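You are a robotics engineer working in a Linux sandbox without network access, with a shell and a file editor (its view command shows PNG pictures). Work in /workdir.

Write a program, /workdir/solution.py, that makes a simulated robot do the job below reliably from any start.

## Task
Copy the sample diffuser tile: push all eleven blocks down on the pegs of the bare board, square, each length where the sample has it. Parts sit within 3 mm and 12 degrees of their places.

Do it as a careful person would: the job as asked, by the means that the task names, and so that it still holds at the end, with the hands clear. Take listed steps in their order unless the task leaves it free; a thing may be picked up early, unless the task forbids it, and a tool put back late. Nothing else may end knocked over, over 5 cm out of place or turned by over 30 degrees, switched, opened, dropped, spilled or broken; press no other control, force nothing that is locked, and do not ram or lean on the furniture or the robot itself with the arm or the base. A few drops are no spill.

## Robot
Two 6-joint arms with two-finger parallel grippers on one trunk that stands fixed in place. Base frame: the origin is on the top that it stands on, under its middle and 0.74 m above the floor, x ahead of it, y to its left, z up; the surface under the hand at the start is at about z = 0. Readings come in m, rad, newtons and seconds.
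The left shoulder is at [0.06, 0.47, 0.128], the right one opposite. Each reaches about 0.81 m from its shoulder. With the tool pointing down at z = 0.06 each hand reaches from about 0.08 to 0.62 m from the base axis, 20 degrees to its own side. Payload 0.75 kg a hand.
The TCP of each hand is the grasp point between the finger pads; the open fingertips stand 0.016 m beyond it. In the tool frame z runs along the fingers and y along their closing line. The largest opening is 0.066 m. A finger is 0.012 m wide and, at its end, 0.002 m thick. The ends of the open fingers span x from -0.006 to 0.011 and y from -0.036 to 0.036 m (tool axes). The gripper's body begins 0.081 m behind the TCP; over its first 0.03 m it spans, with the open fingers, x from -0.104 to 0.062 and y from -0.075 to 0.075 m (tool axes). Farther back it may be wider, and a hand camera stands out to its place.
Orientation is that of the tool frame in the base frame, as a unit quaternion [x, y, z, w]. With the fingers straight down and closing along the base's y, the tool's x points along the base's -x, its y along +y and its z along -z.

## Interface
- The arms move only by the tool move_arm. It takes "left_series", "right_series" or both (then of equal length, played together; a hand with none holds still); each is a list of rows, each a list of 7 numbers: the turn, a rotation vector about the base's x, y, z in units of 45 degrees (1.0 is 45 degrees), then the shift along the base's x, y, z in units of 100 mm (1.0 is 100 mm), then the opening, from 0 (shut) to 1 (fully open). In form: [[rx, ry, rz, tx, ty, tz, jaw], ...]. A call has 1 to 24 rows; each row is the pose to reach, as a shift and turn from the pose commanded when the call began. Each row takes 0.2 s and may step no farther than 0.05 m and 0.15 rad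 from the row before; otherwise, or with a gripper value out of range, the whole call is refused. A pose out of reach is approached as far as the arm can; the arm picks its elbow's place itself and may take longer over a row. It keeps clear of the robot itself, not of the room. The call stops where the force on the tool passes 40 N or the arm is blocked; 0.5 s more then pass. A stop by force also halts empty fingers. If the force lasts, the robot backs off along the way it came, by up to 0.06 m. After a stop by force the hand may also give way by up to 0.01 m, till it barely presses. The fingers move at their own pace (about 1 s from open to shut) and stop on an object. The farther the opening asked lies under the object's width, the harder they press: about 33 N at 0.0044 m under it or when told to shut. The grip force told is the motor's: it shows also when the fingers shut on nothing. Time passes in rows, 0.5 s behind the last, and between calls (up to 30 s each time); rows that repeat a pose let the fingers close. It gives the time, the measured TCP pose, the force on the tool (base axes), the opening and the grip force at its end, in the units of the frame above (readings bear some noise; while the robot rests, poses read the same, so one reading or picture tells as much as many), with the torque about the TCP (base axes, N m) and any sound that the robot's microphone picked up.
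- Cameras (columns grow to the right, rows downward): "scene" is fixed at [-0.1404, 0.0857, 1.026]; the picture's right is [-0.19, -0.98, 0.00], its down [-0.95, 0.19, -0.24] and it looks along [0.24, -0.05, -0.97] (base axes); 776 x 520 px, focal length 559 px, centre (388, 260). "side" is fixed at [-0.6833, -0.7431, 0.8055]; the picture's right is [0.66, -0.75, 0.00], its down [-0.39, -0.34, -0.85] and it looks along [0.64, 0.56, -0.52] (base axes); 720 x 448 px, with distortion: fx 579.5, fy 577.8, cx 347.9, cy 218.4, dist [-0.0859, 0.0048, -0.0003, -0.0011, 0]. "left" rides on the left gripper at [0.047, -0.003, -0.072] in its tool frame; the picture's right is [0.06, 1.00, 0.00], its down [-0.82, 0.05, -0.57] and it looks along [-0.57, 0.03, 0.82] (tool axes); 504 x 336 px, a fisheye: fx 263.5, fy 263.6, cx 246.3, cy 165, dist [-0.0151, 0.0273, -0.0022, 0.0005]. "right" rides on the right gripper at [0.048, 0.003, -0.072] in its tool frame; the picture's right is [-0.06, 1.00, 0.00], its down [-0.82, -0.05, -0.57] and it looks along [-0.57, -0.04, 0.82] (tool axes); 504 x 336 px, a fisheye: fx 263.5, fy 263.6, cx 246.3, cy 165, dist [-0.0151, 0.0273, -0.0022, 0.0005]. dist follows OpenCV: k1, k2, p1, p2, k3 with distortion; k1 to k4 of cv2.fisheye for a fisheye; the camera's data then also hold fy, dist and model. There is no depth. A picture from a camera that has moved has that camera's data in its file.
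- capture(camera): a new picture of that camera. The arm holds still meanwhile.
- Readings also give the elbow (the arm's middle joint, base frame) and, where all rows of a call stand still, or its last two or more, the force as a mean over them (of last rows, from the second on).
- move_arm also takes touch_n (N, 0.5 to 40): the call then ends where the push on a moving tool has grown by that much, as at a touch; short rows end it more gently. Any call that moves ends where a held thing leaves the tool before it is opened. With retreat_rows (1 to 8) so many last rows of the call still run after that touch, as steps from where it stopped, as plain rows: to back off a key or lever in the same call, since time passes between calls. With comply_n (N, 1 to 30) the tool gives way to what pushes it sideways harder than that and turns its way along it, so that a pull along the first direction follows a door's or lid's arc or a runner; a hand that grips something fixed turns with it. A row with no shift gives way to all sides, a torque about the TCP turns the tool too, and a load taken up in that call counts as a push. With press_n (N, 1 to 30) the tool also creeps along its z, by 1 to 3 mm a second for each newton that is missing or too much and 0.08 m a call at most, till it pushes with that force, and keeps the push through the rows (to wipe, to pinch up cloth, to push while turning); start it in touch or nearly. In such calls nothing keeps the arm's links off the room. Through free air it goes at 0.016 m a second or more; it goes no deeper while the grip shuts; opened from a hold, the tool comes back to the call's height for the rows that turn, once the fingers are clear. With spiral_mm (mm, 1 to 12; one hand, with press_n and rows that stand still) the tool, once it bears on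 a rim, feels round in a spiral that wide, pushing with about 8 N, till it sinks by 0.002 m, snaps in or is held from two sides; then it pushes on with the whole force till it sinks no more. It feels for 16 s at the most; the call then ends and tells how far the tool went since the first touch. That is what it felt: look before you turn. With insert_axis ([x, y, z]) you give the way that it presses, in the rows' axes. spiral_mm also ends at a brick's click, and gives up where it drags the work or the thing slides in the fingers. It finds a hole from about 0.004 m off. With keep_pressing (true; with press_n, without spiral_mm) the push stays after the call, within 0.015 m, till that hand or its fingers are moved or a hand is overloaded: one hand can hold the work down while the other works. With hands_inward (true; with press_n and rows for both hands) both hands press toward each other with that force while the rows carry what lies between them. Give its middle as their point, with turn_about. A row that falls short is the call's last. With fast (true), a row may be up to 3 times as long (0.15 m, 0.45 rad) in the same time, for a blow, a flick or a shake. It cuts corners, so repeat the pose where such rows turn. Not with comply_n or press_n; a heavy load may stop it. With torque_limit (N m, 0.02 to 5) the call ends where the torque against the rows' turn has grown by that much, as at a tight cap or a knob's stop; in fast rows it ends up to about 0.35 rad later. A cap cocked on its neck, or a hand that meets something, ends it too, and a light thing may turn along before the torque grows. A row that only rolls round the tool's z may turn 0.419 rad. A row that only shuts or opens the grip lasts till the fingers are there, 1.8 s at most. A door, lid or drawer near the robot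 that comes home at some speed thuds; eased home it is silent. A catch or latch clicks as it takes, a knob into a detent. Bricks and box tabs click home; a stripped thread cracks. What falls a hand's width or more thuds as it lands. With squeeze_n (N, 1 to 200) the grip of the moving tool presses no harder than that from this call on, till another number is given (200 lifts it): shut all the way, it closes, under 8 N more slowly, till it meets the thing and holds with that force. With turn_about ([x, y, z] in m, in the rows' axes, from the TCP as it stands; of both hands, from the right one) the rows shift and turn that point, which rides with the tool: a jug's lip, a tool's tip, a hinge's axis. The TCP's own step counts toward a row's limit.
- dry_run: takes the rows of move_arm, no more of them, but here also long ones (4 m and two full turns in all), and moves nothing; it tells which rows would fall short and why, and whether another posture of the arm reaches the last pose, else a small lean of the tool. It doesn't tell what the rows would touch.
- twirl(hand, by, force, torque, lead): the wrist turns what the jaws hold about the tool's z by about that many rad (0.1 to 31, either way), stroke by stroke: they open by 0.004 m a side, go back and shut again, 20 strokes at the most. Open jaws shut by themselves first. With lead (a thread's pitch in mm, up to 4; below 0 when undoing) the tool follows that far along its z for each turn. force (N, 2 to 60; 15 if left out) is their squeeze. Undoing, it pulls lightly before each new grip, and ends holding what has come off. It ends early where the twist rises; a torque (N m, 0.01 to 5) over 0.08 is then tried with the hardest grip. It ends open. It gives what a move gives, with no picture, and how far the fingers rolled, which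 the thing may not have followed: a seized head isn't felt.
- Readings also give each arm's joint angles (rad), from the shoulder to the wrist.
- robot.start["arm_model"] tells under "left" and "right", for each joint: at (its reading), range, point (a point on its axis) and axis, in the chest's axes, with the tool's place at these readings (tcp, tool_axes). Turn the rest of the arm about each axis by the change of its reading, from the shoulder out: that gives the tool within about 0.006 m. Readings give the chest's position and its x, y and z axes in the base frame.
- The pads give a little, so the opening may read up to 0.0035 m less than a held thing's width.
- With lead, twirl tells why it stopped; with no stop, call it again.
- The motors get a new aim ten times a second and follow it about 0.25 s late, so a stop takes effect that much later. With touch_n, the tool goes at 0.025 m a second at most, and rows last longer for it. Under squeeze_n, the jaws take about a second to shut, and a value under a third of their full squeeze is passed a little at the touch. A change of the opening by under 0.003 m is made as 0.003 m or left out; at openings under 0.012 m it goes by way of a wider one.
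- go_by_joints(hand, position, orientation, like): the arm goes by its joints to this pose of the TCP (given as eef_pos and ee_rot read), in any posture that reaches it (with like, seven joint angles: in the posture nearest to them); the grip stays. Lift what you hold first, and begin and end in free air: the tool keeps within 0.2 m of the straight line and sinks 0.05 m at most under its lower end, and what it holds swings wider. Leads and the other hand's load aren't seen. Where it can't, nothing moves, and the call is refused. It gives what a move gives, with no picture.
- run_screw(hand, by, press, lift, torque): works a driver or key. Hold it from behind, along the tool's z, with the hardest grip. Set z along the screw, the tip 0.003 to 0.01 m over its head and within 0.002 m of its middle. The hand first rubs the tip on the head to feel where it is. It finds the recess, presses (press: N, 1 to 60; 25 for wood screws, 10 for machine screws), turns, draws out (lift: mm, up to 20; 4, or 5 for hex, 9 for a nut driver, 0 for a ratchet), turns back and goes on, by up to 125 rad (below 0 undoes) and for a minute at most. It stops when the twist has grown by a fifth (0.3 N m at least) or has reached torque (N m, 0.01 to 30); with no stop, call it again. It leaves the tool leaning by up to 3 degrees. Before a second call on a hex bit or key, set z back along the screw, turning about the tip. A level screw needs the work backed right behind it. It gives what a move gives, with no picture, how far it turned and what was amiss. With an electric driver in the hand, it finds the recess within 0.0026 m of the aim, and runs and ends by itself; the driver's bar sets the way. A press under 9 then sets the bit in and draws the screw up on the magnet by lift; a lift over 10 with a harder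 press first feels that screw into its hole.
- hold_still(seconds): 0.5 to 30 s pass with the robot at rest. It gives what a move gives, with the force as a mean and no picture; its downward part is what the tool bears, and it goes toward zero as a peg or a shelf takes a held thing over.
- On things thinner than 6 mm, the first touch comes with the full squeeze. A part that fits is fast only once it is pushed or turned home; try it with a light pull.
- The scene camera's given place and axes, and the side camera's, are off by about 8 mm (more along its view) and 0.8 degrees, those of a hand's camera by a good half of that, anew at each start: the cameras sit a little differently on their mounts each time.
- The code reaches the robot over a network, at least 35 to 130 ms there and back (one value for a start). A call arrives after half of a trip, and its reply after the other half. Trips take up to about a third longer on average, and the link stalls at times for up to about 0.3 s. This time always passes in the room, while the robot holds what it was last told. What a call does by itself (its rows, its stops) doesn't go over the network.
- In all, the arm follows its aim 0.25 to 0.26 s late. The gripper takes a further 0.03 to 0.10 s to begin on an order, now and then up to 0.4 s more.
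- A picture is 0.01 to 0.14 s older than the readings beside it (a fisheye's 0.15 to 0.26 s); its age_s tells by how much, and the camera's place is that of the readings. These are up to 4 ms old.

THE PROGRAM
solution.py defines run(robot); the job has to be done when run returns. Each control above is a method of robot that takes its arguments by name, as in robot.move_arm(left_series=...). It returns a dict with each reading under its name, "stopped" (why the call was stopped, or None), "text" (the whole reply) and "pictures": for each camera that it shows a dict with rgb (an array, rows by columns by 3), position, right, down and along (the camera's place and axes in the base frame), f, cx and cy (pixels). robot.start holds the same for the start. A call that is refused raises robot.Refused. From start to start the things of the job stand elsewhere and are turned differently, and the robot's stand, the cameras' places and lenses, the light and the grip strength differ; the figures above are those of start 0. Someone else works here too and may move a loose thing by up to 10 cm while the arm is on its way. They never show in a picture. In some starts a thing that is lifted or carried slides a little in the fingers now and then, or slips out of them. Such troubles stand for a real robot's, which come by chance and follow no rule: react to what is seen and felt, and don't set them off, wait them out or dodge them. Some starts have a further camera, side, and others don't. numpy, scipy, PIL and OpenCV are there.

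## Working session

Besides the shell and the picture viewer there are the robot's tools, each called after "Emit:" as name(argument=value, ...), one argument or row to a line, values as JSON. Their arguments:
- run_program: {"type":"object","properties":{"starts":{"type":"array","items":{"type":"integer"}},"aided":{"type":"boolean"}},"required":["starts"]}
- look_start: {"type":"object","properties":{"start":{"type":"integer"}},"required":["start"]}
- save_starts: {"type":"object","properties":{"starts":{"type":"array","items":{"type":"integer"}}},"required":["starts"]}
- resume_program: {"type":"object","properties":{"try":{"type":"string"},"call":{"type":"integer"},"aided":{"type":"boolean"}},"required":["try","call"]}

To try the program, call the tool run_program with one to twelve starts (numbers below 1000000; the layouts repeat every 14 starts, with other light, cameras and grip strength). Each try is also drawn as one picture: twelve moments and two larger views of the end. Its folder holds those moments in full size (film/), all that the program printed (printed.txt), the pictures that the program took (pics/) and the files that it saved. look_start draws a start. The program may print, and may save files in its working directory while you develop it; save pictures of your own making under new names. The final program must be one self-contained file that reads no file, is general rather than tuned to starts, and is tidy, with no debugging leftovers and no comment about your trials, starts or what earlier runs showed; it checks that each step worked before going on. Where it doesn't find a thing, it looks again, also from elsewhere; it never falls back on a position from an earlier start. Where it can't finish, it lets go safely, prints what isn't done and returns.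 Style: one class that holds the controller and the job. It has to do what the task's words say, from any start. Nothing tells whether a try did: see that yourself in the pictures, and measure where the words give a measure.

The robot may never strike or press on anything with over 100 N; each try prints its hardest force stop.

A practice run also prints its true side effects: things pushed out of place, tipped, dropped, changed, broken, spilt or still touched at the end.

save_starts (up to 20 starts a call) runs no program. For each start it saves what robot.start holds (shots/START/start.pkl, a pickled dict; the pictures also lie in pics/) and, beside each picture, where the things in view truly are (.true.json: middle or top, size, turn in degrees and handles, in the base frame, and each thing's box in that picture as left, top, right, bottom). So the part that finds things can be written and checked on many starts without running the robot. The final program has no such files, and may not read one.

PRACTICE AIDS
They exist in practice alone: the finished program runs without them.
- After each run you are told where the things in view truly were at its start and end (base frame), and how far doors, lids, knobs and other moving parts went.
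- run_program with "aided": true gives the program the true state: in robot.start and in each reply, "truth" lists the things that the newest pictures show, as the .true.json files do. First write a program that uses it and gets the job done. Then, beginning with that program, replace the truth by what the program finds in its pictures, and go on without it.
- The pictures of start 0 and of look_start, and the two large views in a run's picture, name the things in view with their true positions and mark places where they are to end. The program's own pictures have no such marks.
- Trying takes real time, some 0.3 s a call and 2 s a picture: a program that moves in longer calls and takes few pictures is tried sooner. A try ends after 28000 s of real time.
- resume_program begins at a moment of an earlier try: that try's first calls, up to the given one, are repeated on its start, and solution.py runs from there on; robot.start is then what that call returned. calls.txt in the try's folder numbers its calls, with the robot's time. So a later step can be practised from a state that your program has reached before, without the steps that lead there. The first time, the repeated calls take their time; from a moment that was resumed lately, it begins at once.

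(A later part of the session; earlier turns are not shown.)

```bash
cd /workdir; cat src/a_head.py src/b_see.py
```

```text
"""Copy the sample diffuser tile: seat all eleven blocks on the pegs of the bare board.

The program keeps a map of the table. Each picture is fitted to that map by the edges of the blocks and
the board, which gives the true place of the hand and of the block that it holds. Blocks are seated from
short to long, so that the fingers always stay above the neighbours.
"""
import itertools
from types import SimpleNamespace as Record

import cv2
import numpy as np
from scipy.ndimage import maximum_filter1d
from scipy.optimize import linear_sum_assignment
from scipy.spatial.transform import Rotation

# The kit, in metres. A block's frame lies in the middle of its drilled end, with z along its length.
SIDE = 0.036
LENGTH = {'beige': 0.030, 'orange': 0.055, 'teal': 0.080, 'brown': 0.105}
PLATE = (0.138, 0.176, 0.018)
PEG_HEIGHT, PEG_RADIUS = 0.012, 0.0038
CELLS = np.array([(0.038 * i, 0.038 * j, PLATE[2]) for i in (1, 0, -1) for j in (1.5, 0.5, -0.5, -1.5)])
TABLE = ((-0.09, 0.58), (-0.55, 0.55))
CARTON = (0.16, 0.24, 0.12)
SIGN_STEPS = ((0.0, 0.16, 0.07), (0.017, 0.126, 0.14), (0.027, 0.066, 0.213))  # middle, depth, height
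SIGN_WIDTH = 0.22
SIGN_CELLS = CELLS[:, :1] * (0.70, 0, 1.10) + CELLS[:, 1:2] * (0, 1.32, 0) + (-0.026, 0, 0.10)

# Colours relative to the table: chroma (log R/G, log G/B) from and to, its spread, log brightness range.
PAINT = (('table', (-0.01, -0.03), (0.02, 0.03), 0.045, (-0.9, 0.5)),
         ('dark', (-0.02, -0.03), (0.07, 0.09), 0.07, (-4.0, -0.9)),
         ('beige', (0.06, 0.15), (0.13, 0.28), 0.045, (-1.0, 0.7)),
         ('beige', (0.13, 0.28), (0.22, 0.44), 0.045, (-1.6, -0.1)),
         ('orange', (0.21, 0.40), (0.35, 0.60), 0.055, (-0.2, 0.4)),
         ('orange', (0.35, 0.58), (0.65, 0.95), 0.08, (-1.8, 0.2)),
         ('brown', (0.24, 0.17), (0.46, 0.36), 0.05, (-2.4, -0.3)),
         ('teal', (-0.35, 0.01), (-1.2, 0.08), 0.09, (-2.2, 0.3)))
BLENDS = {'card': ['beige', 'orange'], 'kit': list(LENGTH)}
MISTAKEN = {'beige': ['orange', 'brown', 'glare'], 'orange': ['beige', 'brown', 'glare'],
            'brown': ['orange', 'beige', 'dark'], 'teal': ['dark']}  # what a paint can pass for in shade or glare

# The robot. FINGER is the outline of one shut finger as the hand camera sees it, in the tool frame.
JOINTS = [0, 1, 3, 4, 5, 6]
FINGERTIP, PAD = 0.016, 0.010  # how far beyond the TCP the fingers end, and where they bear
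GRIP_DEPTH = 0.014  # how far below a block's top they bear
FULL_OPENING, OPENING = 0.066, 0.057
FINGER = 1e-3 * np.array([(-31.6, -7.1, -60), (-5, 0, 16), (5, 0, 16), (5, -1.3, 16), (14, -21.8, -30),
                          (21, -22, -42), (21, -90, -42), (-10, -90, -90), (-40, -9.3, -84)])
SAG = 1e-3 * np.array([0, -18, -3, 0, 0, 0])  # first guess of the aim that each joint needs to stay put (rad)
PLAY = 1e-3 * np.array([4, 12, 8.5, 1.5, 2.5, 4])  # and of its friction lag
SCATTER = 1e-3 * np.array([1.2, 2.5, 3, 1.5, 3, 2])  # how far from its aim a joint comes to rest
# Ways to hold a block: the hand's lean from its length toward the camera (degrees), and the cost of that.
ALONG = ((0, 0), (12, 1), (24, 2.5), (-12, 2.5), (-24, 5), (36, 6))
ASLANT = ((55, 0), (65, 0.5), (45, 0.5), (75, 1.5), (-35, 2), (-45, 3))
STEEP = ((48, 7), (60, 8), (-36, 7), (-48, 8))
ACROSS = tuple((side * (90 + lean), abs(lean) / 15) for side in (1, -1) for lean in range(-30, 31, 15))
# Looser holds, to free a block: how far the pads stop short, and a sideways lean that tips the block up.
LOOSER = ((0, 0), (0.005, 0), (0.01, 0), (0.015, 0), (0.007, -12), (0.007, 12), (0.007, -24), (0.007, 24))
CLEARANCE, SLIDE = 0.022, 0.014  # room left under a travelling hand, and more under a block that may slide
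SHOULDER_RADIUS = 0.085
# Places to look from, for the left hand, each with its yaw and its lean ahead (degrees).
AHEAD = ((0.29, 0.35, 0.33), 0, 24)
STATIONS = (((0.15, 0.08, 0.21), -70, 0), ((0.06, 0.29, 0.24), -90, 0), ((0.2, 0.3, 0.24), -60, 0),
            ((0.22, 0.2, 0.24), 150, 0), ((0.2, 0.3, 0.24), 20, 0), AHEAD)
REST = np.array([0.25, 0.47, 0.27])
DOWN = np.diag([-1.0, 1.0, -1.0, 1.0])
UP = np.array([0.0, 0.0, 1.0])
DEGREE = np.pi / 180
QUARTERS = np.array([np.linalg.matrix_power([[0, -1, 0, 0], [1, 0, 0, 0], [0, 0, 1, 0], [0, 0, 0, 1]], n)
                     for n in range(4)])


# ---------------------------------------------------------------------------------------------- geometry

def pose(position=(0, 0, 0), rotation=(0, 0, 0)):
    """A 4x4 pose (or a stack of them) from a position and a rotation vector."""
    position, rotation = np.broadcast_arrays(np.asarray(position, float), np.asarray(rotation, float))
    T = np.tile(np.eye(4), position.shape[:-1] + (1, 1))
    T[..., :3, :3] = Rotation.from_rotvec(np.array(rotation).reshape(-1, 3)).as_matrix().reshape(T[..., :3, :3].shape)
    T[..., :3, 3] = position
    return T


def frame(axes, position):
    """The pose whose x, y and z axes are nearest to the given ones."""
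    u, _, v = np.linalg.svd(np.transpose(axes))
    T = pose(position)
    T[:3, :3] = u @ v
    return T


def on_table(x, y, yaw):
    return pose((x, y, 0), yaw * UP)


def raised(T, height):
    return pose(height * UP) @ T


def invert(T):
    return np.linalg.inv(T)


def apply(T, points):
    return np.asarray(points) @ np.swapaxes(T[..., :3, :3], -1, -2) + T[..., None, :3, 3]


def gap(A, B):
    """The shift and the turn, along the base's axes, that take pose B to pose A."""
    turn = Rotation.from_matrix(A[..., :3, :3] @ np.swapaxes(B[..., :3, :3], -1, -2)).as_rotvec()
    return np.concatenate([A[..., :3, 3] - B[..., :3, 3], turn], -1)


def shifted(T, change, pivot=None):
    """Pose T after a shift and a turn about the pivot (its own origin if none is given)."""
    pivot = T[..., :3, 3] if pivot is None else pivot
    return pose(pivot + change[..., :3], change[..., 3:]) @ pose(-pivot) @ T


def strides(changes):
    """The lengths of shifts and turns, in steps of 3 cm or 0.1 rad."""
    return np.maximum(np.linalg.norm(changes[:, :3], axis=1) / 0.03, np.linalg.norm(changes[:, 3:], axis=1) / 0.1)


def in_steps(poses):
    """Poses along the line through the given ones, a step apart at most; the first is left out."""
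    changes = gap(poses[1:], poses[:-1])
    marks = np.r_[0, np.cumsum(strides(changes) + 1e-9)]
    places = np.interp(np.linspace(0, marks[-1], int(marks[-1]) + 2)[1:], marks, np.arange(len(poses)))
    index = np.minimum(places.astype(int), len(changes) - 1)
    return shifted(poses[index], changes[index] * (places - index)[:, None])


def yaw_of(T):
    return np.arctan2(T[1, 0], T[0, 0])


def wrapped(angle, period=np.pi / 2):
    return (angle + period / 2) % period - period / 2


def grid(*axes):
    return np.stack(np.meshgrid(*axes, indexing='ij'), -1)


def box(kind, size, T):
    """A body: a box that stands on its frame. The tag makes bodies compare by identity."""
    half = np.array([size[0] / 2, size[1] / 2, 0])
    return Record(tag=object(), kind=kind, T=T, low=-half, high=half + size[2] * UP, pegs=[], seen=0,
                  inverted=False, doubtful=True, tumbled=False, hole_unknown=False)


def block(kind, T):
    return box(kind, (SIDE, SIDE, LENGTH[kind]), T)


def corners(body):
    """The corners of a body, and of two cuts across its length."""
    return apply(body.T, grid(*map(np.linspace, body.low, body.high, (2, 2, 4))).reshape(-1, 3))


def middle(body):
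    return corners(body).mean(0)


def standing(body):
    return body.T[2, 2] > 0.7


def laid(kind):
    """The pose of a block that lies along x, about the origin."""
    return pose((-LENGTH[kind] / 2, 0, SIDE / 2), (0, np.pi / 2, 0))


def other_end(body):
    """The frame that a block would have if its other end were the drilled one."""
    return body.T @ pose(LENGTH[body.kind] * UP, (np.pi, 0, 0))


def unrolled(body):
    """A block's pose as the shutting fingers will find it: they roll one that lies on an edge toward flat."""
    roll = 0 if standing(body) else wrapped(np.arctan2(body.T[2, 0], body.T[2, 1]))
    return body.T @ pose(rotation=-np.clip(roll, -0.45, 0.45) * UP)


def settle(body, T):
    """Note where a block has come to rest. Unless it stands on its head, its frame is in its drilled end."""
    body.T = T
    if body.inverted and not standing(body):
        body.T, body.inverted = other_end(body), False


def hits(body, eye, rays):
    """How far along each ray it meets the body; infinite where it misses."""
    R = body.T[:3, :3]
    origin, direction = (eye - body.T[:3, 3]) @ R, rays @ R + 1e-12
    a, b = (body.low - origin) / direction, (body.high - origin) / direction
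    enter, leave = np.minimum(a, b).max(-1), np.maximum(a, b).min(-1)
    return np.where((enter < leave) & (enter > 0), enter, np.inf)


# -------------------------------------------------------------------------------------------- kinematics

def forward(arm, q):
    """Tool poses and Jacobians for a stack of joint angles."""
    T = pose(np.zeros((len(q), 3)))
    points, axes = [], []
    for point, axis, angle in zip(arm.points, arm.axes, (q - arm.at).T):
        points.append(apply(T, [point])[:, 0])
        axes.append(T[:, :3, :3] @ axis)
        T = T @ pose(point, angle[:, None] * axis) @ pose(-point)
    T = T @ arm.home
    columns = [np.c_[np.cross(axis, T[:, :3, 3] - point), axis] for point, axis in zip(points, axes)]
    return T, np.stack(columns, -1)


def inverse(arm, poses, seed=None, spare=0.15):
    """Joint angles for a stack of tool poses, and which poses are in reach with so many rad to spare."""
    if seed is None:
        out, rest = poses[:, :2, 3] - arm.points[0, :2], arm.home[:2, 3] - arm.points[0, :2]
        swing = wrapped(np.arctan2(out[:, 1], out[:, 0]) - np.arctan2(rest[1], rest[0]), 2 * np.pi)
        q = np.tile([0.0, 0.2, 1.3, 0.0, 1.6, 0.0], (len(poses), 1))
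        q[:, 0] = arm.at[0] + swing * arm.axes[0, 2]
        T, J = forward(arm, q)
        q[:, 5] = gap(poses, T)[:, 5] * J[:, 5, 5]
    else:
        q = np.broadcast_to(seed, (len(poses), 6)).copy()
    for _ in range(16):
        T, J = forward(arm, q)
        error = gap(poses, T)
        if np.abs(error).max() < 1e-6:
            break
        Jt = np.swapaxes(J, 1, 2)
        step = np.linalg.solve(Jt @ J + 1e-6 * np.eye(6), Jt @ error[..., None])[..., 0]
        q += step / np.maximum(1, np.abs(step).max(1, keepdims=True) / 0.4)
        q[:, 2] = np.maximum(q[:, 2], arm.limits[2, 0])
    if seed is None:
        q[:, 5] = wrapped(q[:, 5], 2 * np.pi)
    within = np.minimum(q - arm.limits[:, 0], arm.limits[:, 1] - q).min(1) > spare
    return q, within & (np.abs(error).max(1) < 1e-4)


def rest_pose(arm):
    return pose(REST * (1, arm.side, 1)) @ DOWN


def gripper_points(opening):
    """Points on the undersides of the fingers, the camera and the gripper's body, in the tool frame."""
    points = []
    for back in np.linspace(0, 0.07, 8):
        for x, y in itertools.product((-0.005 - 0.36 * back, 0.005 + 0.24 * back), (0, 0.002 + 0.42 * back)):
            points += [(x, side * (opening / 2 + min(y, 0.025)), FINGERTIP - back) for side in (-1, 1)]
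    layers = [-0.081, -0.111]
    rail = grid(np.linspace(-0.035, 0.035, 4), [-0.075, -0.055, 0.055, 0.075], layers)
    bracket = grid(np.linspace(-0.104, 0.062, 8), np.linspace(-0.04, 0.04, 4), layers)
    camera = grid([0.035, 0.06], [-0.015, 0.015], [-0.062])
    wrist = grid(*[np.linspace(-0.04, 0.04, 4)] * 2, np.arange(-0.135, -0.24, -0.025))
    wrist = wrist[np.abs(wrist[..., :2]).max(-1) > 0.03]
    return np.concatenate([points] + [part.reshape(-1, 3) for part in (rail, bracket, camera, wrist)])


def holds_on(kind, leans):
    """Sets of four tool poses, in a block's frame, that grip it with these leans, and the cost of each set.

    The pads bear near the top or, from the side, also at the middle or the foot.
    """
    heights, ways = [LENGTH[kind] - GRIP_DEPTH], []
    if leans == ACROSS and LENGTH[kind] > SIDE:
        heights = [LENGTH[kind] / 2, *heights, GRIP_DEPTH]
    for (pitch, cost), height in itertools.product(leans, heights):
        T = pose(height * UP) @ DOWN @ pose(rotation=(0, -pitch * DEGREE, 0)) @ pose(-PAD * UP)
        ways.append((QUARTERS @ T, cost + 40 * abs(height - heights[0])))
    return map(np.array, zip(*ways))


def between_pads(grip):
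    """The nearest pose in the tool frame at which two sides of a block lie flat on the pads."""
    side = grip[:3, np.abs(grip[1, :2]).argmax()]
    T = shifted(grip, np.r_[0, 0, 0, np.cross(side, (0, np.sign(side[1]), 0))], PAD * UP)
    T[1, 3] = 0
    return T


def room(arm, poses, points):
    """How far, at each tool pose, points keep from the robot's leaning mast and from the arm's shoulder."""
    x, y, z = np.moveaxis(apply(poses, points), -1, 0)
    mast = np.minimum(np.hypot(x + 0.17 * z, y) - 0.013, np.maximum(np.hypot(x, y) - 0.038, z - 0.096))
    shoulder = np.hypot(x - arm.points[0, 0], y - arm.points[0, 1])[..., points[:, 0] > -0.06] - SHOULDER_RADIUS
    return np.minimum(mast.min(-1), shoulder.min(-1))


def relief(bodies, margin):
    """A function that tells how high the bodies stand within the margin of any points."""
    origin, cell = np.array([-0.3, -0.7]), 0.002
    heights = np.zeros((700, 550), np.float32)
    pegs = [box('beige', (2 * PEG_RADIUS, 2 * PEG_RADIUS, PEG_HEIGHT), body.T @ pose(CELLS[peg]))
            for body in bodies for peg in body.pegs]
    for points in sorted(map(corners, bodies + pegs), key=lambda points: points[:, 2].max()):
        hull = cv2.convexHull(np.int32(np.round(16 * (points[:, :2] - origin) / cell)))
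        cv2.fillConvexPoly(heights, hull, points[:, 2].max(), shift=4)
    width = 2 * int(margin / cell) + 1
    heights = cv2.dilate(heights, cv2.getStructuringElement(cv2.MORPH_ELLIPSE, (width, width)))

    def height_at(points):
        index = np.clip(np.round((points[..., :2] - origin) / cell).astype(int), 0, (549, 699))
        return heights[index[..., 1], index[..., 0]]
    return height_at


def vacant(points, bodies, margin):
    """Which points lie over the table, farther than the margin from all the bodies."""
    low, high = np.transpose(TABLE)
    return ((points[..., :2] > low) & (points[..., :2] < high)).all(-1) & (relief(bodies, margin)(points) == 0)


# ---------------------------------------------------------------------------------------------- pictures

def camera_pose(picture):
    return frame([picture['right'], picture['down'], picture['along']], picture['position'])


def project(picture, points):
    """Pixels of points given in the camera's frame; far outside the picture for those behind it."""
    depth = np.maximum(points[..., 2:], 1e-4)
    flat = points[..., :2] / depth
    radius = np.linalg.norm(flat, axis=-1, keepdims=True) + 1e-12
    if picture.get('model') == 'fisheye':
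        angle = np.arctan(radius)
        flat = flat / radius * angle * np.polyval([*picture['dist'][::-1], 1], angle ** 2)
    elif picture.get('dist') is not None:
        k1, k2, _, _, k3 = picture['dist']
< truncated lines 331-459 >
...:-1, 0], feet[1:-1, -1]])
    ends = [apply(motions @ body.T, feet + part * size[2] * UP) for part in (0.1, 0.9)]
    return np.minimum(*[votes(view, body.kind, points) for points in ends])


def best_slide(view, bodies, shift, turn=0):
    """The slide over the table, within this shift and turn, that best matches the bodies' colours."""
    steps = np.arange(-shift, shift + 1e-4, 0.003)
    changes = grid(steps, steps, [0], [0], [0], np.arange(-turn, turn + 1, 5) * DEGREE).reshape(-1, 6)
    motions = shifted(np.eye(4), changes, middle(bodies[0]))
    score = -2 * ((changes[:, :2] / shift) ** 2).sum(1)
    for body in bodies:
        score += rim_votes(view, body, 0.004, motions).sum(1) - rim_votes(view, body, -0.005, motions).sum(1)
    return motions[score.argmax()]


def read_tile(views, T):
    """The block on each cell of a tile at pose T that explains the pictures best, and how well."""
    kinds = list(LENGTH)
    plate, depths, paints = box('beige', PLATE, T), [], []
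    probes = apply(T, grid(*[np.arange(-0.09, 0.09, 0.008)] * 2, np.arange(0.01, 0.13, 0.022)).reshape(-1, 3))
    for view in views:
        eye = view.T[:3, 3]
        depths.append([[hits(block(kind, T @ pose(cell)), eye, probes - eye) for kind in kinds] for cell in CELLS]
                      + [[hits(plate, eye, probes - eye)] * len(kinds)])
        paints.append([sample(view.paint[kind], pixels(view, probes)) for kind in kinds + ['table']])
    depths, paints = np.concatenate(depths, -1), np.concatenate(paints, -1)
    gain = paints[:-1] - paints[-1]

    def merit(choice):
        depth = depths[np.arange(len(choice)), choice]
        seen = gain[choice[depth.argmin(0)], np.arange(depth.shape[1])]
        return (seen - 0.3 * paints.sum(0))[np.isfinite(depth.min(0))].sum()

    choice = np.zeros(len(CELLS) + 1, int)
    for cell in list(range(len(CELLS)))[::-1] * 3:
        trials = [np.where(np.arange(len(choice)) == cell, k, choice) for k in range(len(kinds))]
        choice = max(trials, key=merit)
    blocks = [block(kinds[k], T @ pose(cell)) for k, cell in zip(choice, CELLS)]
    return merit(choice) - merit(0 * choice), [plate] + blocks


def find_sample(view, known):
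    """The plate and the blocks of the finished tile."""
    tiles = []
    for (_, T), turn in itertools.product(footprints(view, 'kit', PLATE, known, 2, 0.004), (0, np.pi / 2)):
        T = on_table(*T[:2, 3], wrapped(yaw_of(T) + turn, np.pi))
        tile = [box('beige', PLATE, best_slide(view, [box('kit', PLATE, T)], 0.045, 20) @ T)]
        for _ in range(2):
            tile = read_tile([view], tile[0].T)[1]
            edges = fit(view, tile, [(tile, middle(tile[0]), spread(0.01, yaw=8))])
        tiles.append((read_tile([view], tile[0].T)[0] * share(edges.found) ** 2, tile))
    return max(tiles, key=lambda pair: pair[0])[1]


def peg_shade(view, board):
    """For each cell, how much the picture varies where a peg would stand."""
    ring = PEG_RADIUS * grid([-1.3, -0.6, 0, 0.6, 1.3], [-1.3, -0.6, 0, 0.6, 1.3], [0, 1, 2]).reshape(-1, 3)
    spots = pixels(view, apply(board.T, CELLS[:, None] + ring))
    light, clear = np.log(sample(view.rgb, spots) + 10), sample(view.clear, spots).min(1)
    return np.where(clear > 0.9, light.std(1).sum(1), 0.2)


def hole_shade(view, body):
    """How much darker the middle of a block's top is than the wood about it; 0 if it isn't in plain view."""
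    angles = np.arange(12) * np.pi / 6
    rings = np.c_[np.cos(angles), np.sin(angles), 0 * angles] * [[[0.0028]], [[0.006]]] + body.high[2] * UP
    points, eye = apply(body.T, rings.reshape(-1, 3)), view.T[:3, 3]
    spots, to_eye = pixels(view, points), eye - points.mean(0)
    if to_eye @ body.T[:3, 2] < 0.35 * np.linalg.norm(to_eye) or sample(view.clear, spots).min() < 0.9:
        return 0
    inner, outer = np.log(sample(view.rgb, spots) + 10).mean(1).reshape(2, -1)
    return np.median((outer + np.roll(outer, 6)) / 2 - inner)


def find_sign(view, pattern, known):
    """The steps of a stair that encloses the sign which shows this pattern; none if it isn't seen."""
    places = grid(*[np.arange(low, high, 0.008) for low, high in TABLE], [0.0]).reshape(-1, 3)
    places = places[vacant(places, known, 0.06)]
    best, T = 0.35, None
    for yaw in np.arange(-60, 61, 8) * DEGREE:
        cells = zip(pattern, apply(on_table(0, 0, yaw), SIGN_CELLS))
        score = np.mean([votes(view, kind, places + cell) for kind, cell in cells], 0)
        if score.max() > best:
            best, T = score.max(), on_table(*places[score.argmax(), :2], yaw)
    return [box('card', (depth, SIGN_WIDTH, height), T @ pose((x, 0, 0)))
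            for x, depth, height in SIGN_STEPS if T is not None]


# ------------------------------------------------------------------------------- measuring things by edges

def outline(body, view, spacing):
    """Points on the edges and peg feet that face the camera: body frame, direction, peg number or -1."""
    eye, focal = apply(invert(body.T), [view.T[:3, 3]])[0], view.picture['f']
    bounds, rows = np.array([body.low, body.high]), [np.zeros((0, 7))]
    for k, a, b in itertools.product(range(3), (0, 1), (0, 1)):
        i, j = (k + 1) % 3, (k + 2) % 3
        if (eye[i] > bounds[a, i]) == a or (eye[j] > bounds[b, j]) == b:
            ends = bounds.copy()
            ends[:, i], ends[:, j] = bounds[a, i], bounds[b, j]
            rays = (ends - eye) / np.linalg.norm(ends - eye, axis=1, keepdims=True)
            count = int(focal * np.linalg.norm(rays[0] - rays[1]) / spacing)
            points = ends[0] + np.outer(np.arange(count) + 0.5, ends[1] - ends[0]) / max(count, 1)
            rows.append(np.c_[points, np.tile([*np.eye(3)[k], -1], (count, 1))])
    for peg in body.pegs:
        to_eye = eye - CELLS[peg]
        radius = focal * PEG_RADIUS / np.linalg.norm(to_eye)
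        if radius > 3.5:
            arc = np.arctan2(to_eye[1], to_eye[0]) + np.linspace(-1.4, 1.4, int(3 * radius / spacing) + 2)
            out = np.c_[np.cos(arc), np.sin(arc), 0 * arc]
            rows.append(np.c_[CELLS[peg] + PEG_RADIUS * out, np.cross(UP, out), np.full(len(arc), peg)])
    rows = np.concatenate(rows)
    return rows[:, :3], rows[:, 3:6], rows[:, 6].astype(int)


def find_edges(view, bodies, reach):
    """For points on the visible edges of the bodies: the likeliest places across them, within reach."""
    eye = view.T[:3, 3]
    parts = [outline(body, view, 3.0 if reach < 5 else 5.0) for body in bodies]
    owner = np.concatenate([np.full(len(part[0]), i) for i, part in enumerate(parts)])
    local, along, peg = (np.concatenate(column) for column in zip(*parts))
    poses = np.array([body.T for body in bodies])[owner]
    points = apply(poses, local[:, None])[:, 0]
    along = (poses[:, :3, :3] @ along[..., None])[..., 0]
    spots = pixels(view, points)
    seen = sample(view.clear, spots) > 0.9
    seen[seen] = np.min([hits(body, eye, points[seen] - eye) for body in bodies], 0) > 0.995
    owner, local, along, peg, points, spots = (a[seen] for a in (owner, local, along, peg, points, spots))

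    tangent = pixels(view, points + 1e-4 * along) - spots
    tangent /= np.linalg.norm(tangent, axis=1, keepdims=True) + 1e-12
    normal = tangent[:, ::-1] * (1, -1)
    offsets = np.arange(-reach - 1, reach + 1.01, 0.5)
    line = spots[:, None] + offsets[:, None] * normal[:, None]
    profile = sum(sample(view.rgb, line + k * tangent[:, None]) for k in (-1, 0, 1)) / 3
    line, light = line[:, 2:-2], profile[:, 1:-1].mean(2)
    slope = np.linalg.norm(profile[:, 2:] - profile[:, :-2], axis=2)
    before, here, after = slope[:, :-2], slope[:, 1:-1], slope[:, 2:]
    peak = (here > before) & (here >= after)
    place = offsets[2:-2] + 0.25 * (before - after) / np.where(peak, before - 2 * here + after, -1)
    strength = here ** 2 / (light[:, 1:-1] + 10)
    weight = peak * (strength > 0.09) * strength / (strength + 0.5) * sample(view.clear, line)
    weight[peg >= 0] *= (light[:, 2:] < light[:, :-2])[peg >= 0]

    # An edge counts for more where the paints on its two sides are those that the map predicts.
    across = np.cross(along, points - eye)
    across *= np.linalg.norm(points - eye, axis=1, keepdims=True) / view.picture['f'] / (
        np.linalg.norm(across, axis=1, keepdims=True) + 1e-12)
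    across *= np.sign(((pixels(view, points + across) - spots) * normal).sum(1, keepdims=True))
    kinds = np.array([body.kind for body in bodies])
    for side in (-2.5, 2.5):
        depth = np.array([hits(body, eye, points + side * across - eye) for body in bodies])
        on_body = np.isfinite(depth.min(0))
        expected = np.where(on_body, kinds[depth.argmin(0)], kinds[owner])
        for kind in set(kinds):
            these = (expected == kind) & (peg < 0)
            match, *alike = (sample(view.paint[paint], line[these] + side * normal[these, None])
                             for paint in [kind] + MISTAKEN[kind])
            weight[these] *= np.where(on_body[these, None], np.clip(2 * match + 0.6 * sum(alike), 0.05, 1),
                                      1 - 0.8 * match)
    best = np.argsort(-weight, 1)[:, :4]
    return Record(owner=owner, local=local, peg=peg, spots=spots, normal=normal,
                  place=np.take_along_axis(place, best, 1), weight=np.take_along_axis(weight, best, 1))


def fit(view, bodies, groups, reaches=(12, 6, 3, 2)):
    """Move groups of bodies, or the camera, till the bodies' edges lie on those in the picture.

    A group is its members (None for the camera), the point that it turns about, and how far it is
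    expected to shift and turn. Returns the edge points, marked by whether an edge was found on them, and
    notes with each body what share of its points that holds for.
    """
    first = [body.T for body in bodies], view.T
    change = np.zeros((len(groups), 6))
    prior = np.concatenate([1 / np.maximum(spread, 1e-7) ** 2 for _, _, spread in groups])
    members = [None if group is None else [bodies.index(body) for body in group] for group, _, _ in groups]
    for reach in reaches:
        edges = find_edges(view, bodies, reach)
        for blur in np.geomspace(0.6 * reach, max(0.45, 0.17 * reach), 4):
            points = apply(np.array([body.T for body in bodies])[edges.owner], edges.local[:, None])[:, 0]
            moved = [((pixels(view, points + step) - edges.spots) * edges.normal).sum(1)
                     for step in np.r_[np.zeros((1, 3)), 1e-5 * np.eye(3)]]
            slope = (np.stack(moved[1:], 1) - moved[0][:, None]) / 1e-5
            J = np.concatenate([np.c_[slope, np.cross(points - pivot, slope)]
                                * (-1 if group is None else np.isin(edges.owner, group)[:, None])
                                for group, (_, pivot, _) in zip(members, groups)], 1)
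            miss = edges.place - moved[0][:, None]
            belief = edges.weight * np.exp(-0.5 * (miss / blur) ** 2)
            total = belief.sum(1)
            weighted = J.T * total / (total + 0.08) / (2 * blur) ** 2
            pull = weighted @ ((belief * miss).sum(1) / (total + 1e-9)) - prior * change.ravel()
            change += np.linalg.solve(weighted @ J + np.diag(prior), pull).reshape(-1, 6)
            poses, view.T = list(first[0]), first[1]
            for group, (_, pivot, _), step in zip(members, groups, change):
                motion = shifted(np.eye(4), step, pivot)
                if group is None:
                    view.T = motion @ view.T
                for i in group or ():
                    poses[i] = motion @ poses[i]
            for body, T in zip(bodies, poses):
                body.T = T
    edges.found = total > 0.06
    for i, body in enumerate(bodies):
        body.seen = edges.found[edges.owner == i].sum() / max((edges.owner == i).sum(), 16)
    return edges


def edge_field(view, bodies):
    """Which way the edges run that these bodies don't explain, as vectors of twice the angle."""
    fresh = view.clear.copy()
    for spot in find_edges(view, bodies, 2).spots:
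        cv2.circle(fresh, np.int32(spot + 0.5), 2, 0, -1)
    dx, dy = (cv2.Sobel(np.log(view.rgb + 10), -1, *order) for order in ((1, 0), (0, 1)))
    field = np.dstack([(dy * dy - dx * dx).sum(2), -2 * (dx * dy).sum(2)])
    field *= fresh[..., None] / (np.linalg.norm(field, axis=2, keepdims=True) + 0.1)
    return cv2.GaussianBlur(field, (0, 0), 3)


def find_tumbled(view, kind, tile, loose, scenery):
    """The best fit, near the camera, for a block that rests at any slant on the table or on the tile."""
    eye, solid, half = view.T[:3, 3], tile + loose, np.array([SIDE, SIDE, LENGTH[kind]]) / 2
    sides = np.array([side for side in itertools.product((-1, 0, 1), repeat=3) if side.count(0) == 1])
    places = grid(*[np.arange(low, high, 0.005) for low, high in TABLE], [SIDE / 2]).reshape(-1, 3)
    places[:, 2] += relief(tile, 0.01)(places)
    places = places[(np.linalg.norm(places - eye, axis=1) < 0.4) & vacant(places, loose, 0.008)]
    places = places[(votes(view, kind, places[:, None] + 0.007 * sides).mean(1) > 0.4)
                    & np.isinf([hits(body, eye, places - eye) for body in scenery]).all(0)]
    if not len(places):
        return None

    field, turns, scores = edge_field(view, solid), Rotation.random(1000, 0).as_matrix(), []
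    lines = half * (sides[:, None] + (sides == 0)[:, None] * np.linspace(-0.7, 0.7, 3)[:, None])
    for R in turns:
        spots = pixels(view, places[:, None, None] + lines @ R.T)
        run = spots[:, :, -1] - spots[:, :, 0]
        length = np.linalg.norm(run, axis=2) + 1e-6
        doubled = np.dstack([run[..., 0] ** 2 - run[..., 1] ** 2, 2 * run[..., 0] * run[..., 1]])
        facing = (((eye - places) @ R)[:, None] * sides > half).any(2)
        along = (sample(field, spots).mean(2) * doubled).sum(2) / length
        scores.append((along * facing).sum(1) / (length * facing).sum(1))

    scores, found, height_at = np.array(scores), [], relief(solid, 0)
    for count in (16, 10, 6, 4, 4):
        near = np.linalg.norm(places - places[scores.max(0).argmax()], axis=1) < 0.025
        for n in np.argsort(-scores[:, near].max(1))[:count]:
            body = block(kind, frame(turns[n].T, places[near][scores[n, near].argmax()]) @ pose(-half[2] * UP))
            for reaches in ((8, 4), (3, 2)):
                edges = fit(view, solid + [body], [([body], middle(body), spread(0.005, 0.01, 10, 10))], reaches)
            if middle(body)[2] > height_at(middle(body)) and (edges.owner == len(solid)).sum() > 40:
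                body.T, body.tumbled = max(body.T, other_end(body), key=lambda T: T[2, 2]), True
                found.append(body)
        scores[:, near] = -1
    return max(found, key=lambda body: body.seen, default=None)


def share(found):
    return found.sum() / max(len(found), 30)


def spread(shift=0.0, rise=0.0, tilt=0.0, yaw=0.0):
    return np.array([shift, shift, rise, tilt * DEGREE, tilt * DEGREE, yaw * DEGREE])
```

```bash
cd /workdir; sed -n 312,320p src/a_head.py; sed -n 1,150p src/b_see.py
```

```text
    return ((points[..., :2] > low) & (points[..., :2] < high)).all(-1) & (relief(bodies, margin)(points) == 0)


# ---------------------------------------------------------------------------------------------- pictures

def camera_pose(picture):
    return frame([picture['right'], picture['down'], picture['along']], picture['position'])


def project(picture, points):
    """Pixels of points given in the camera's frame; far outside the picture for those behind it."""
    depth = np.maximum(points[..., 2:], 1e-4)
    flat = points[..., :2] / depth
    radius = np.linalg.norm(flat, axis=-1, keepdims=True) + 1e-12
    if picture.get('model') == 'fisheye':
        angle = np.arctan(radius)
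        flat = flat / radius * angle * np.polyval([*picture['dist'][::-1], 1], angle ** 2)
    elif picture.get('dist') is not None:
        k1, k2, _, _, k3 = picture['dist']
        flat = flat * np.polyval([k3, k2, k1, 1], np.minimum(radius, 1.2) ** 2)
    return flat * (picture['f'], picture.get('fy', picture['f'])) + (picture['cx'], picture['cy'])


def pixels(view, points):
    return project(view.picture, (points - view.T[:3, 3]) @ view.T[:3, :3])


def sample(image, spots):
    """Interpolated values of an image at any array of pixels."""
    flat = np.clip(spots, -10, 1e4).astype(np.float32).reshape(-1, 2)
    rows = np.concatenate([flat, np.zeros((512 - len(flat) % 512, 2), np.float32)]).reshape(-1, 512, 2)
    values = cv2.remap(image, rows, None, cv2.INTER_LINEAR, borderMode=cv2.BORDER_CONSTANT)
    return values.reshape(-1, *image.shape[2:])[:len(flat)].reshape(spots.shape[:-1] + image.shape[2:])


def make_view(picture, T, white=None):
    """A picture with the camera's pose and, for each paint, how likely each pixel is to show it."""
    rgb = picture['rgb'].astype(np.float32)
    view = Record(picture=picture, T=T, rgb=cv2.GaussianBlur(rgb, (0, 0), 0.6), clear=np.ones_like(rgb[..., 0]))
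    view.clear[:3] = view.clear[-3:] = view.clear[:, :3] = view.clear[:, -3:] = 0
    soft = cv2.GaussianBlur(rgb, (0, 0), 0.9)
    colour = np.log(soft + 5) @ np.float32([[1, 0, 1 / 3], [-1, 1, 1 / 3], [0, -1, 1 / 3]])
    spots = pixels(view, grid(np.arange(-0.06, 0.56, 0.005), np.arange(-0.5, 0.5, 0.005), [0.0]))
    view.white = table_colour(sample(colour, spots)[sample(view.clear, spots) > 0.5], white)
    colour -= view.white

    # Overexposed wood has lost part of its chroma; give it back.
    burnt = np.clip((soft - 232) / 12, 0, 1) * np.clip(colour[..., 1:2] / 0.04 - 1, 0, 1)
    colour[..., 1] += burnt[..., 1] * np.maximum(0.2 - colour[..., 1], 0)
    colour[..., 0] += burnt[..., 0] * np.maximum(0.5 * colour[..., 1] - colour[..., 0], 0)

    red, yellow, light = cv2.split(colour)
    likeness = {}
    for kind, (r0, y0), (r1, y1), spread, bounds in PAINT:
        along = ((red - r0) * (r1 - r0) + (yellow - y0) * (y1 - y0)) / ((r1 - r0) ** 2 + (y1 - y0) ** 2)
        along = np.clip(along, 0, 1)
        miss = ((red - r0 - along * (r1 - r0)) ** 2 + (yellow - y0 - along * (y1 - y0)) ** 2) / spread ** 2
        miss = 1 + (miss + ((light - np.clip(light, *bounds)) / 0.15) ** 2) / 4
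        likeness[kind] = np.maximum(likeness.get(kind, 0), 1 / (miss * miss * miss))
    total = sum(likeness.values()) + 0.03
    view.paint = {kind: value / total for kind, value in likeness.items()}
    view.paint['glare'] = np.clip((soft[..., 0] - 232) / 12, 0, 1)
    return view


def table_colour(colours, known):
    """The commonest nearly grey colour; once that is known, only its brightness is taken anew."""
    if known is not None:
        alike = (np.hypot(*(colours - known)[:, :2].T) < 0.04) & (np.abs(colours[:, 2] - known[2]) < 0.6)
        return np.float32([*known[:2], np.median(colours[alike, 2])]) if alike.sum() > 100 else known
    colours = colours[colours[:, 2] > np.percentile(colours[:, 2], 90) - 0.8]
    counts, edges, _ = np.histogram2d(colours[:, 0], colours[:, 1], 40, [[-0.25, 0.25]] * 2)
    peak = np.unravel_index(cv2.GaussianBlur(counts, (0, 0), 1.2).argmax(), counts.shape)
    return np.median(colours[np.hypot(*(colours[:, :2] - edges[list(peak)] - 0.006).T) < 0.035], 0)


def cover(view, polygon):
    """Leave a polygon of the picture, and a few pixels round it, out of account."""
    mask = cv2.fillPoly(np.zeros(view.clear.shape, np.uint8), [np.int32(np.round(polygon))], 1)
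    free = 1 - cv2.dilate(mask, np.ones((7, 7)))
    view.clear = view.clear * free
    view.paint = {kind: value * free for kind, value in view.paint.items()}


def finger_line(opening, side, places):
    """Points along a finger's outline; whole numbers among the places are its corners."""
    points = np.stack([np.interp(places, np.arange(len(FINGER)), column) for column in FINGER.T], 1)
    return (points - (0, opening / 2, 0)) * (1, side, 1)


def calibrate_mount(pictures, mount, opening):
    """The hand camera's true pose in the tool frame, from where the dark fingers appear."""
    brightest = np.max([picture['rgb'].max(2) for picture in pictures], 0).astype(np.float32)
    light = np.log(cv2.GaussianBlur(brightest, (0, 0), 0.7) + 10)
    places = np.r_[2:16, 24:30] / 8 + 1 / 16
    points, ahead = (apply(invert(mount), np.concatenate([finger_line(opening, side, places + lead)
                                                          for side in (1, -1)])) for lead in (0, 0.01))
    along = project(pictures[0], ahead) - project(pictures[0], points)
    outward = along[:, ::-1] * (1, -1) / np.linalg.norm(along, axis=1, keepdims=True)
    outward[:len(places)] *= -1
    best = np.zeros(3)
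    for step, span in ((0.002, 5), (0.0005, 2), (0.0001, 1)):
        shifts = best + step * grid(*[np.arange(-9, 10)] * 3).reshape(-1, 3)
        spots = project(pictures[0], points + shifts[:, None])
        contrast = sample(light, spots + span * outward) - sample(light, spots - span * outward)
        best = shifts[np.clip(contrast, -0.8, 0.8).mean(1).argmax()]
    return mount @ pose(-best)


# ------------------------------------------------------------------------------- finding things by colour

def votes(view, kind, points):
    """Near 1 where points show this paint, near -1 where they show the table, else (or unseen) near 0."""
    paint = sum(view.paint[part] for part in BLENDS.get(kind, [kind]))
    return sample(paint - view.paint['table'], pixels(view, points))


def footprints(view, kind, size, known, most, step=0.002):
    """Scores (2 at best) and poses of the likeliest places, off the known bodies, for a box like this."""
    half = np.array(size[:2]) / 2
    soft = 0.003 + 0.08 * half.min()
    feet = grid(*[np.arange(low - 0.1, high + 0.1, step) for low, high in TABLE], [0.0])[:, :, 0]
    levels = size[2] * np.linspace(0.05, 0.95, 2 + int(size[2] / 0.03))
    filled = np.min([votes(view, kind, feet + level * UP) for level in levels], 0)
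    reach = int((np.hypot(*half) + 3 * soft) / step)
    window = grid(*[step * np.arange(-reach, reach + 1)] * 2)
    period = np.pi / 2 if size[0] == size[1] else np.pi
    yaws = np.arange(-period / 2, period / 2, soft / half.max() * 0.8)
    scores = []
    for yaw in yaws:
        beyond = (np.abs(window @ on_table(0, 0, yaw)[:2, :2]) - half).max(-1) / soft
        core, ring = np.clip(-beyond, 0, 1) * (beyond > -4), np.clip(beyond, 0, 1) * (beyond < 2.6)
        inner, outer = (cv2.filter2D(filled, -1, np.float32(part / part.sum())) for part in (core, ring))
        scores.append(inner - outer - 0.5 * np.abs(inner + outer))
    scores = np.array(scores)
    best, found = np.where(vacant(feet, known, 0.6 * half.min()), scores.max(0), np.float32(-2)), []
    for _ in range(most):
        i, j = np.unravel_index(best.argmax(), best.shape)
        found.append((best[i, j], on_table(*feet[i, j, :2], yaws[scores[:, i, j].argmax()])))
        cv2.circle(best, (int(j), int(i)), int(1.6 * half.min() / step), -2, -1)
    return found


def rim_votes(view, body, inset, motions=np.eye(4)):
    """Votes for a ring of columns just within a body's sides (beyond them for a negative inset)."""
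    size = body.high - body.low - (2 * inset, 2 * inset, 0)
    feet = grid(*[np.linspace(-s / 2, s / 2, 3 + int(s / 0.04)) for s in size[:2]], [0.0])[:, :, 0]
    feet = np.concatenate([feet[0], feet[-1], feet[1:-1, 0], feet[1:-1, -1]])
    ends = [apply(motions @ body.T, feet + part * size[2] * UP) for part in (0.1, 0.9)]
    return np.minimum(*[votes(view, body.kind, points) for points in ends])


def best_slide(view, bodies, shift, turn=0):
```

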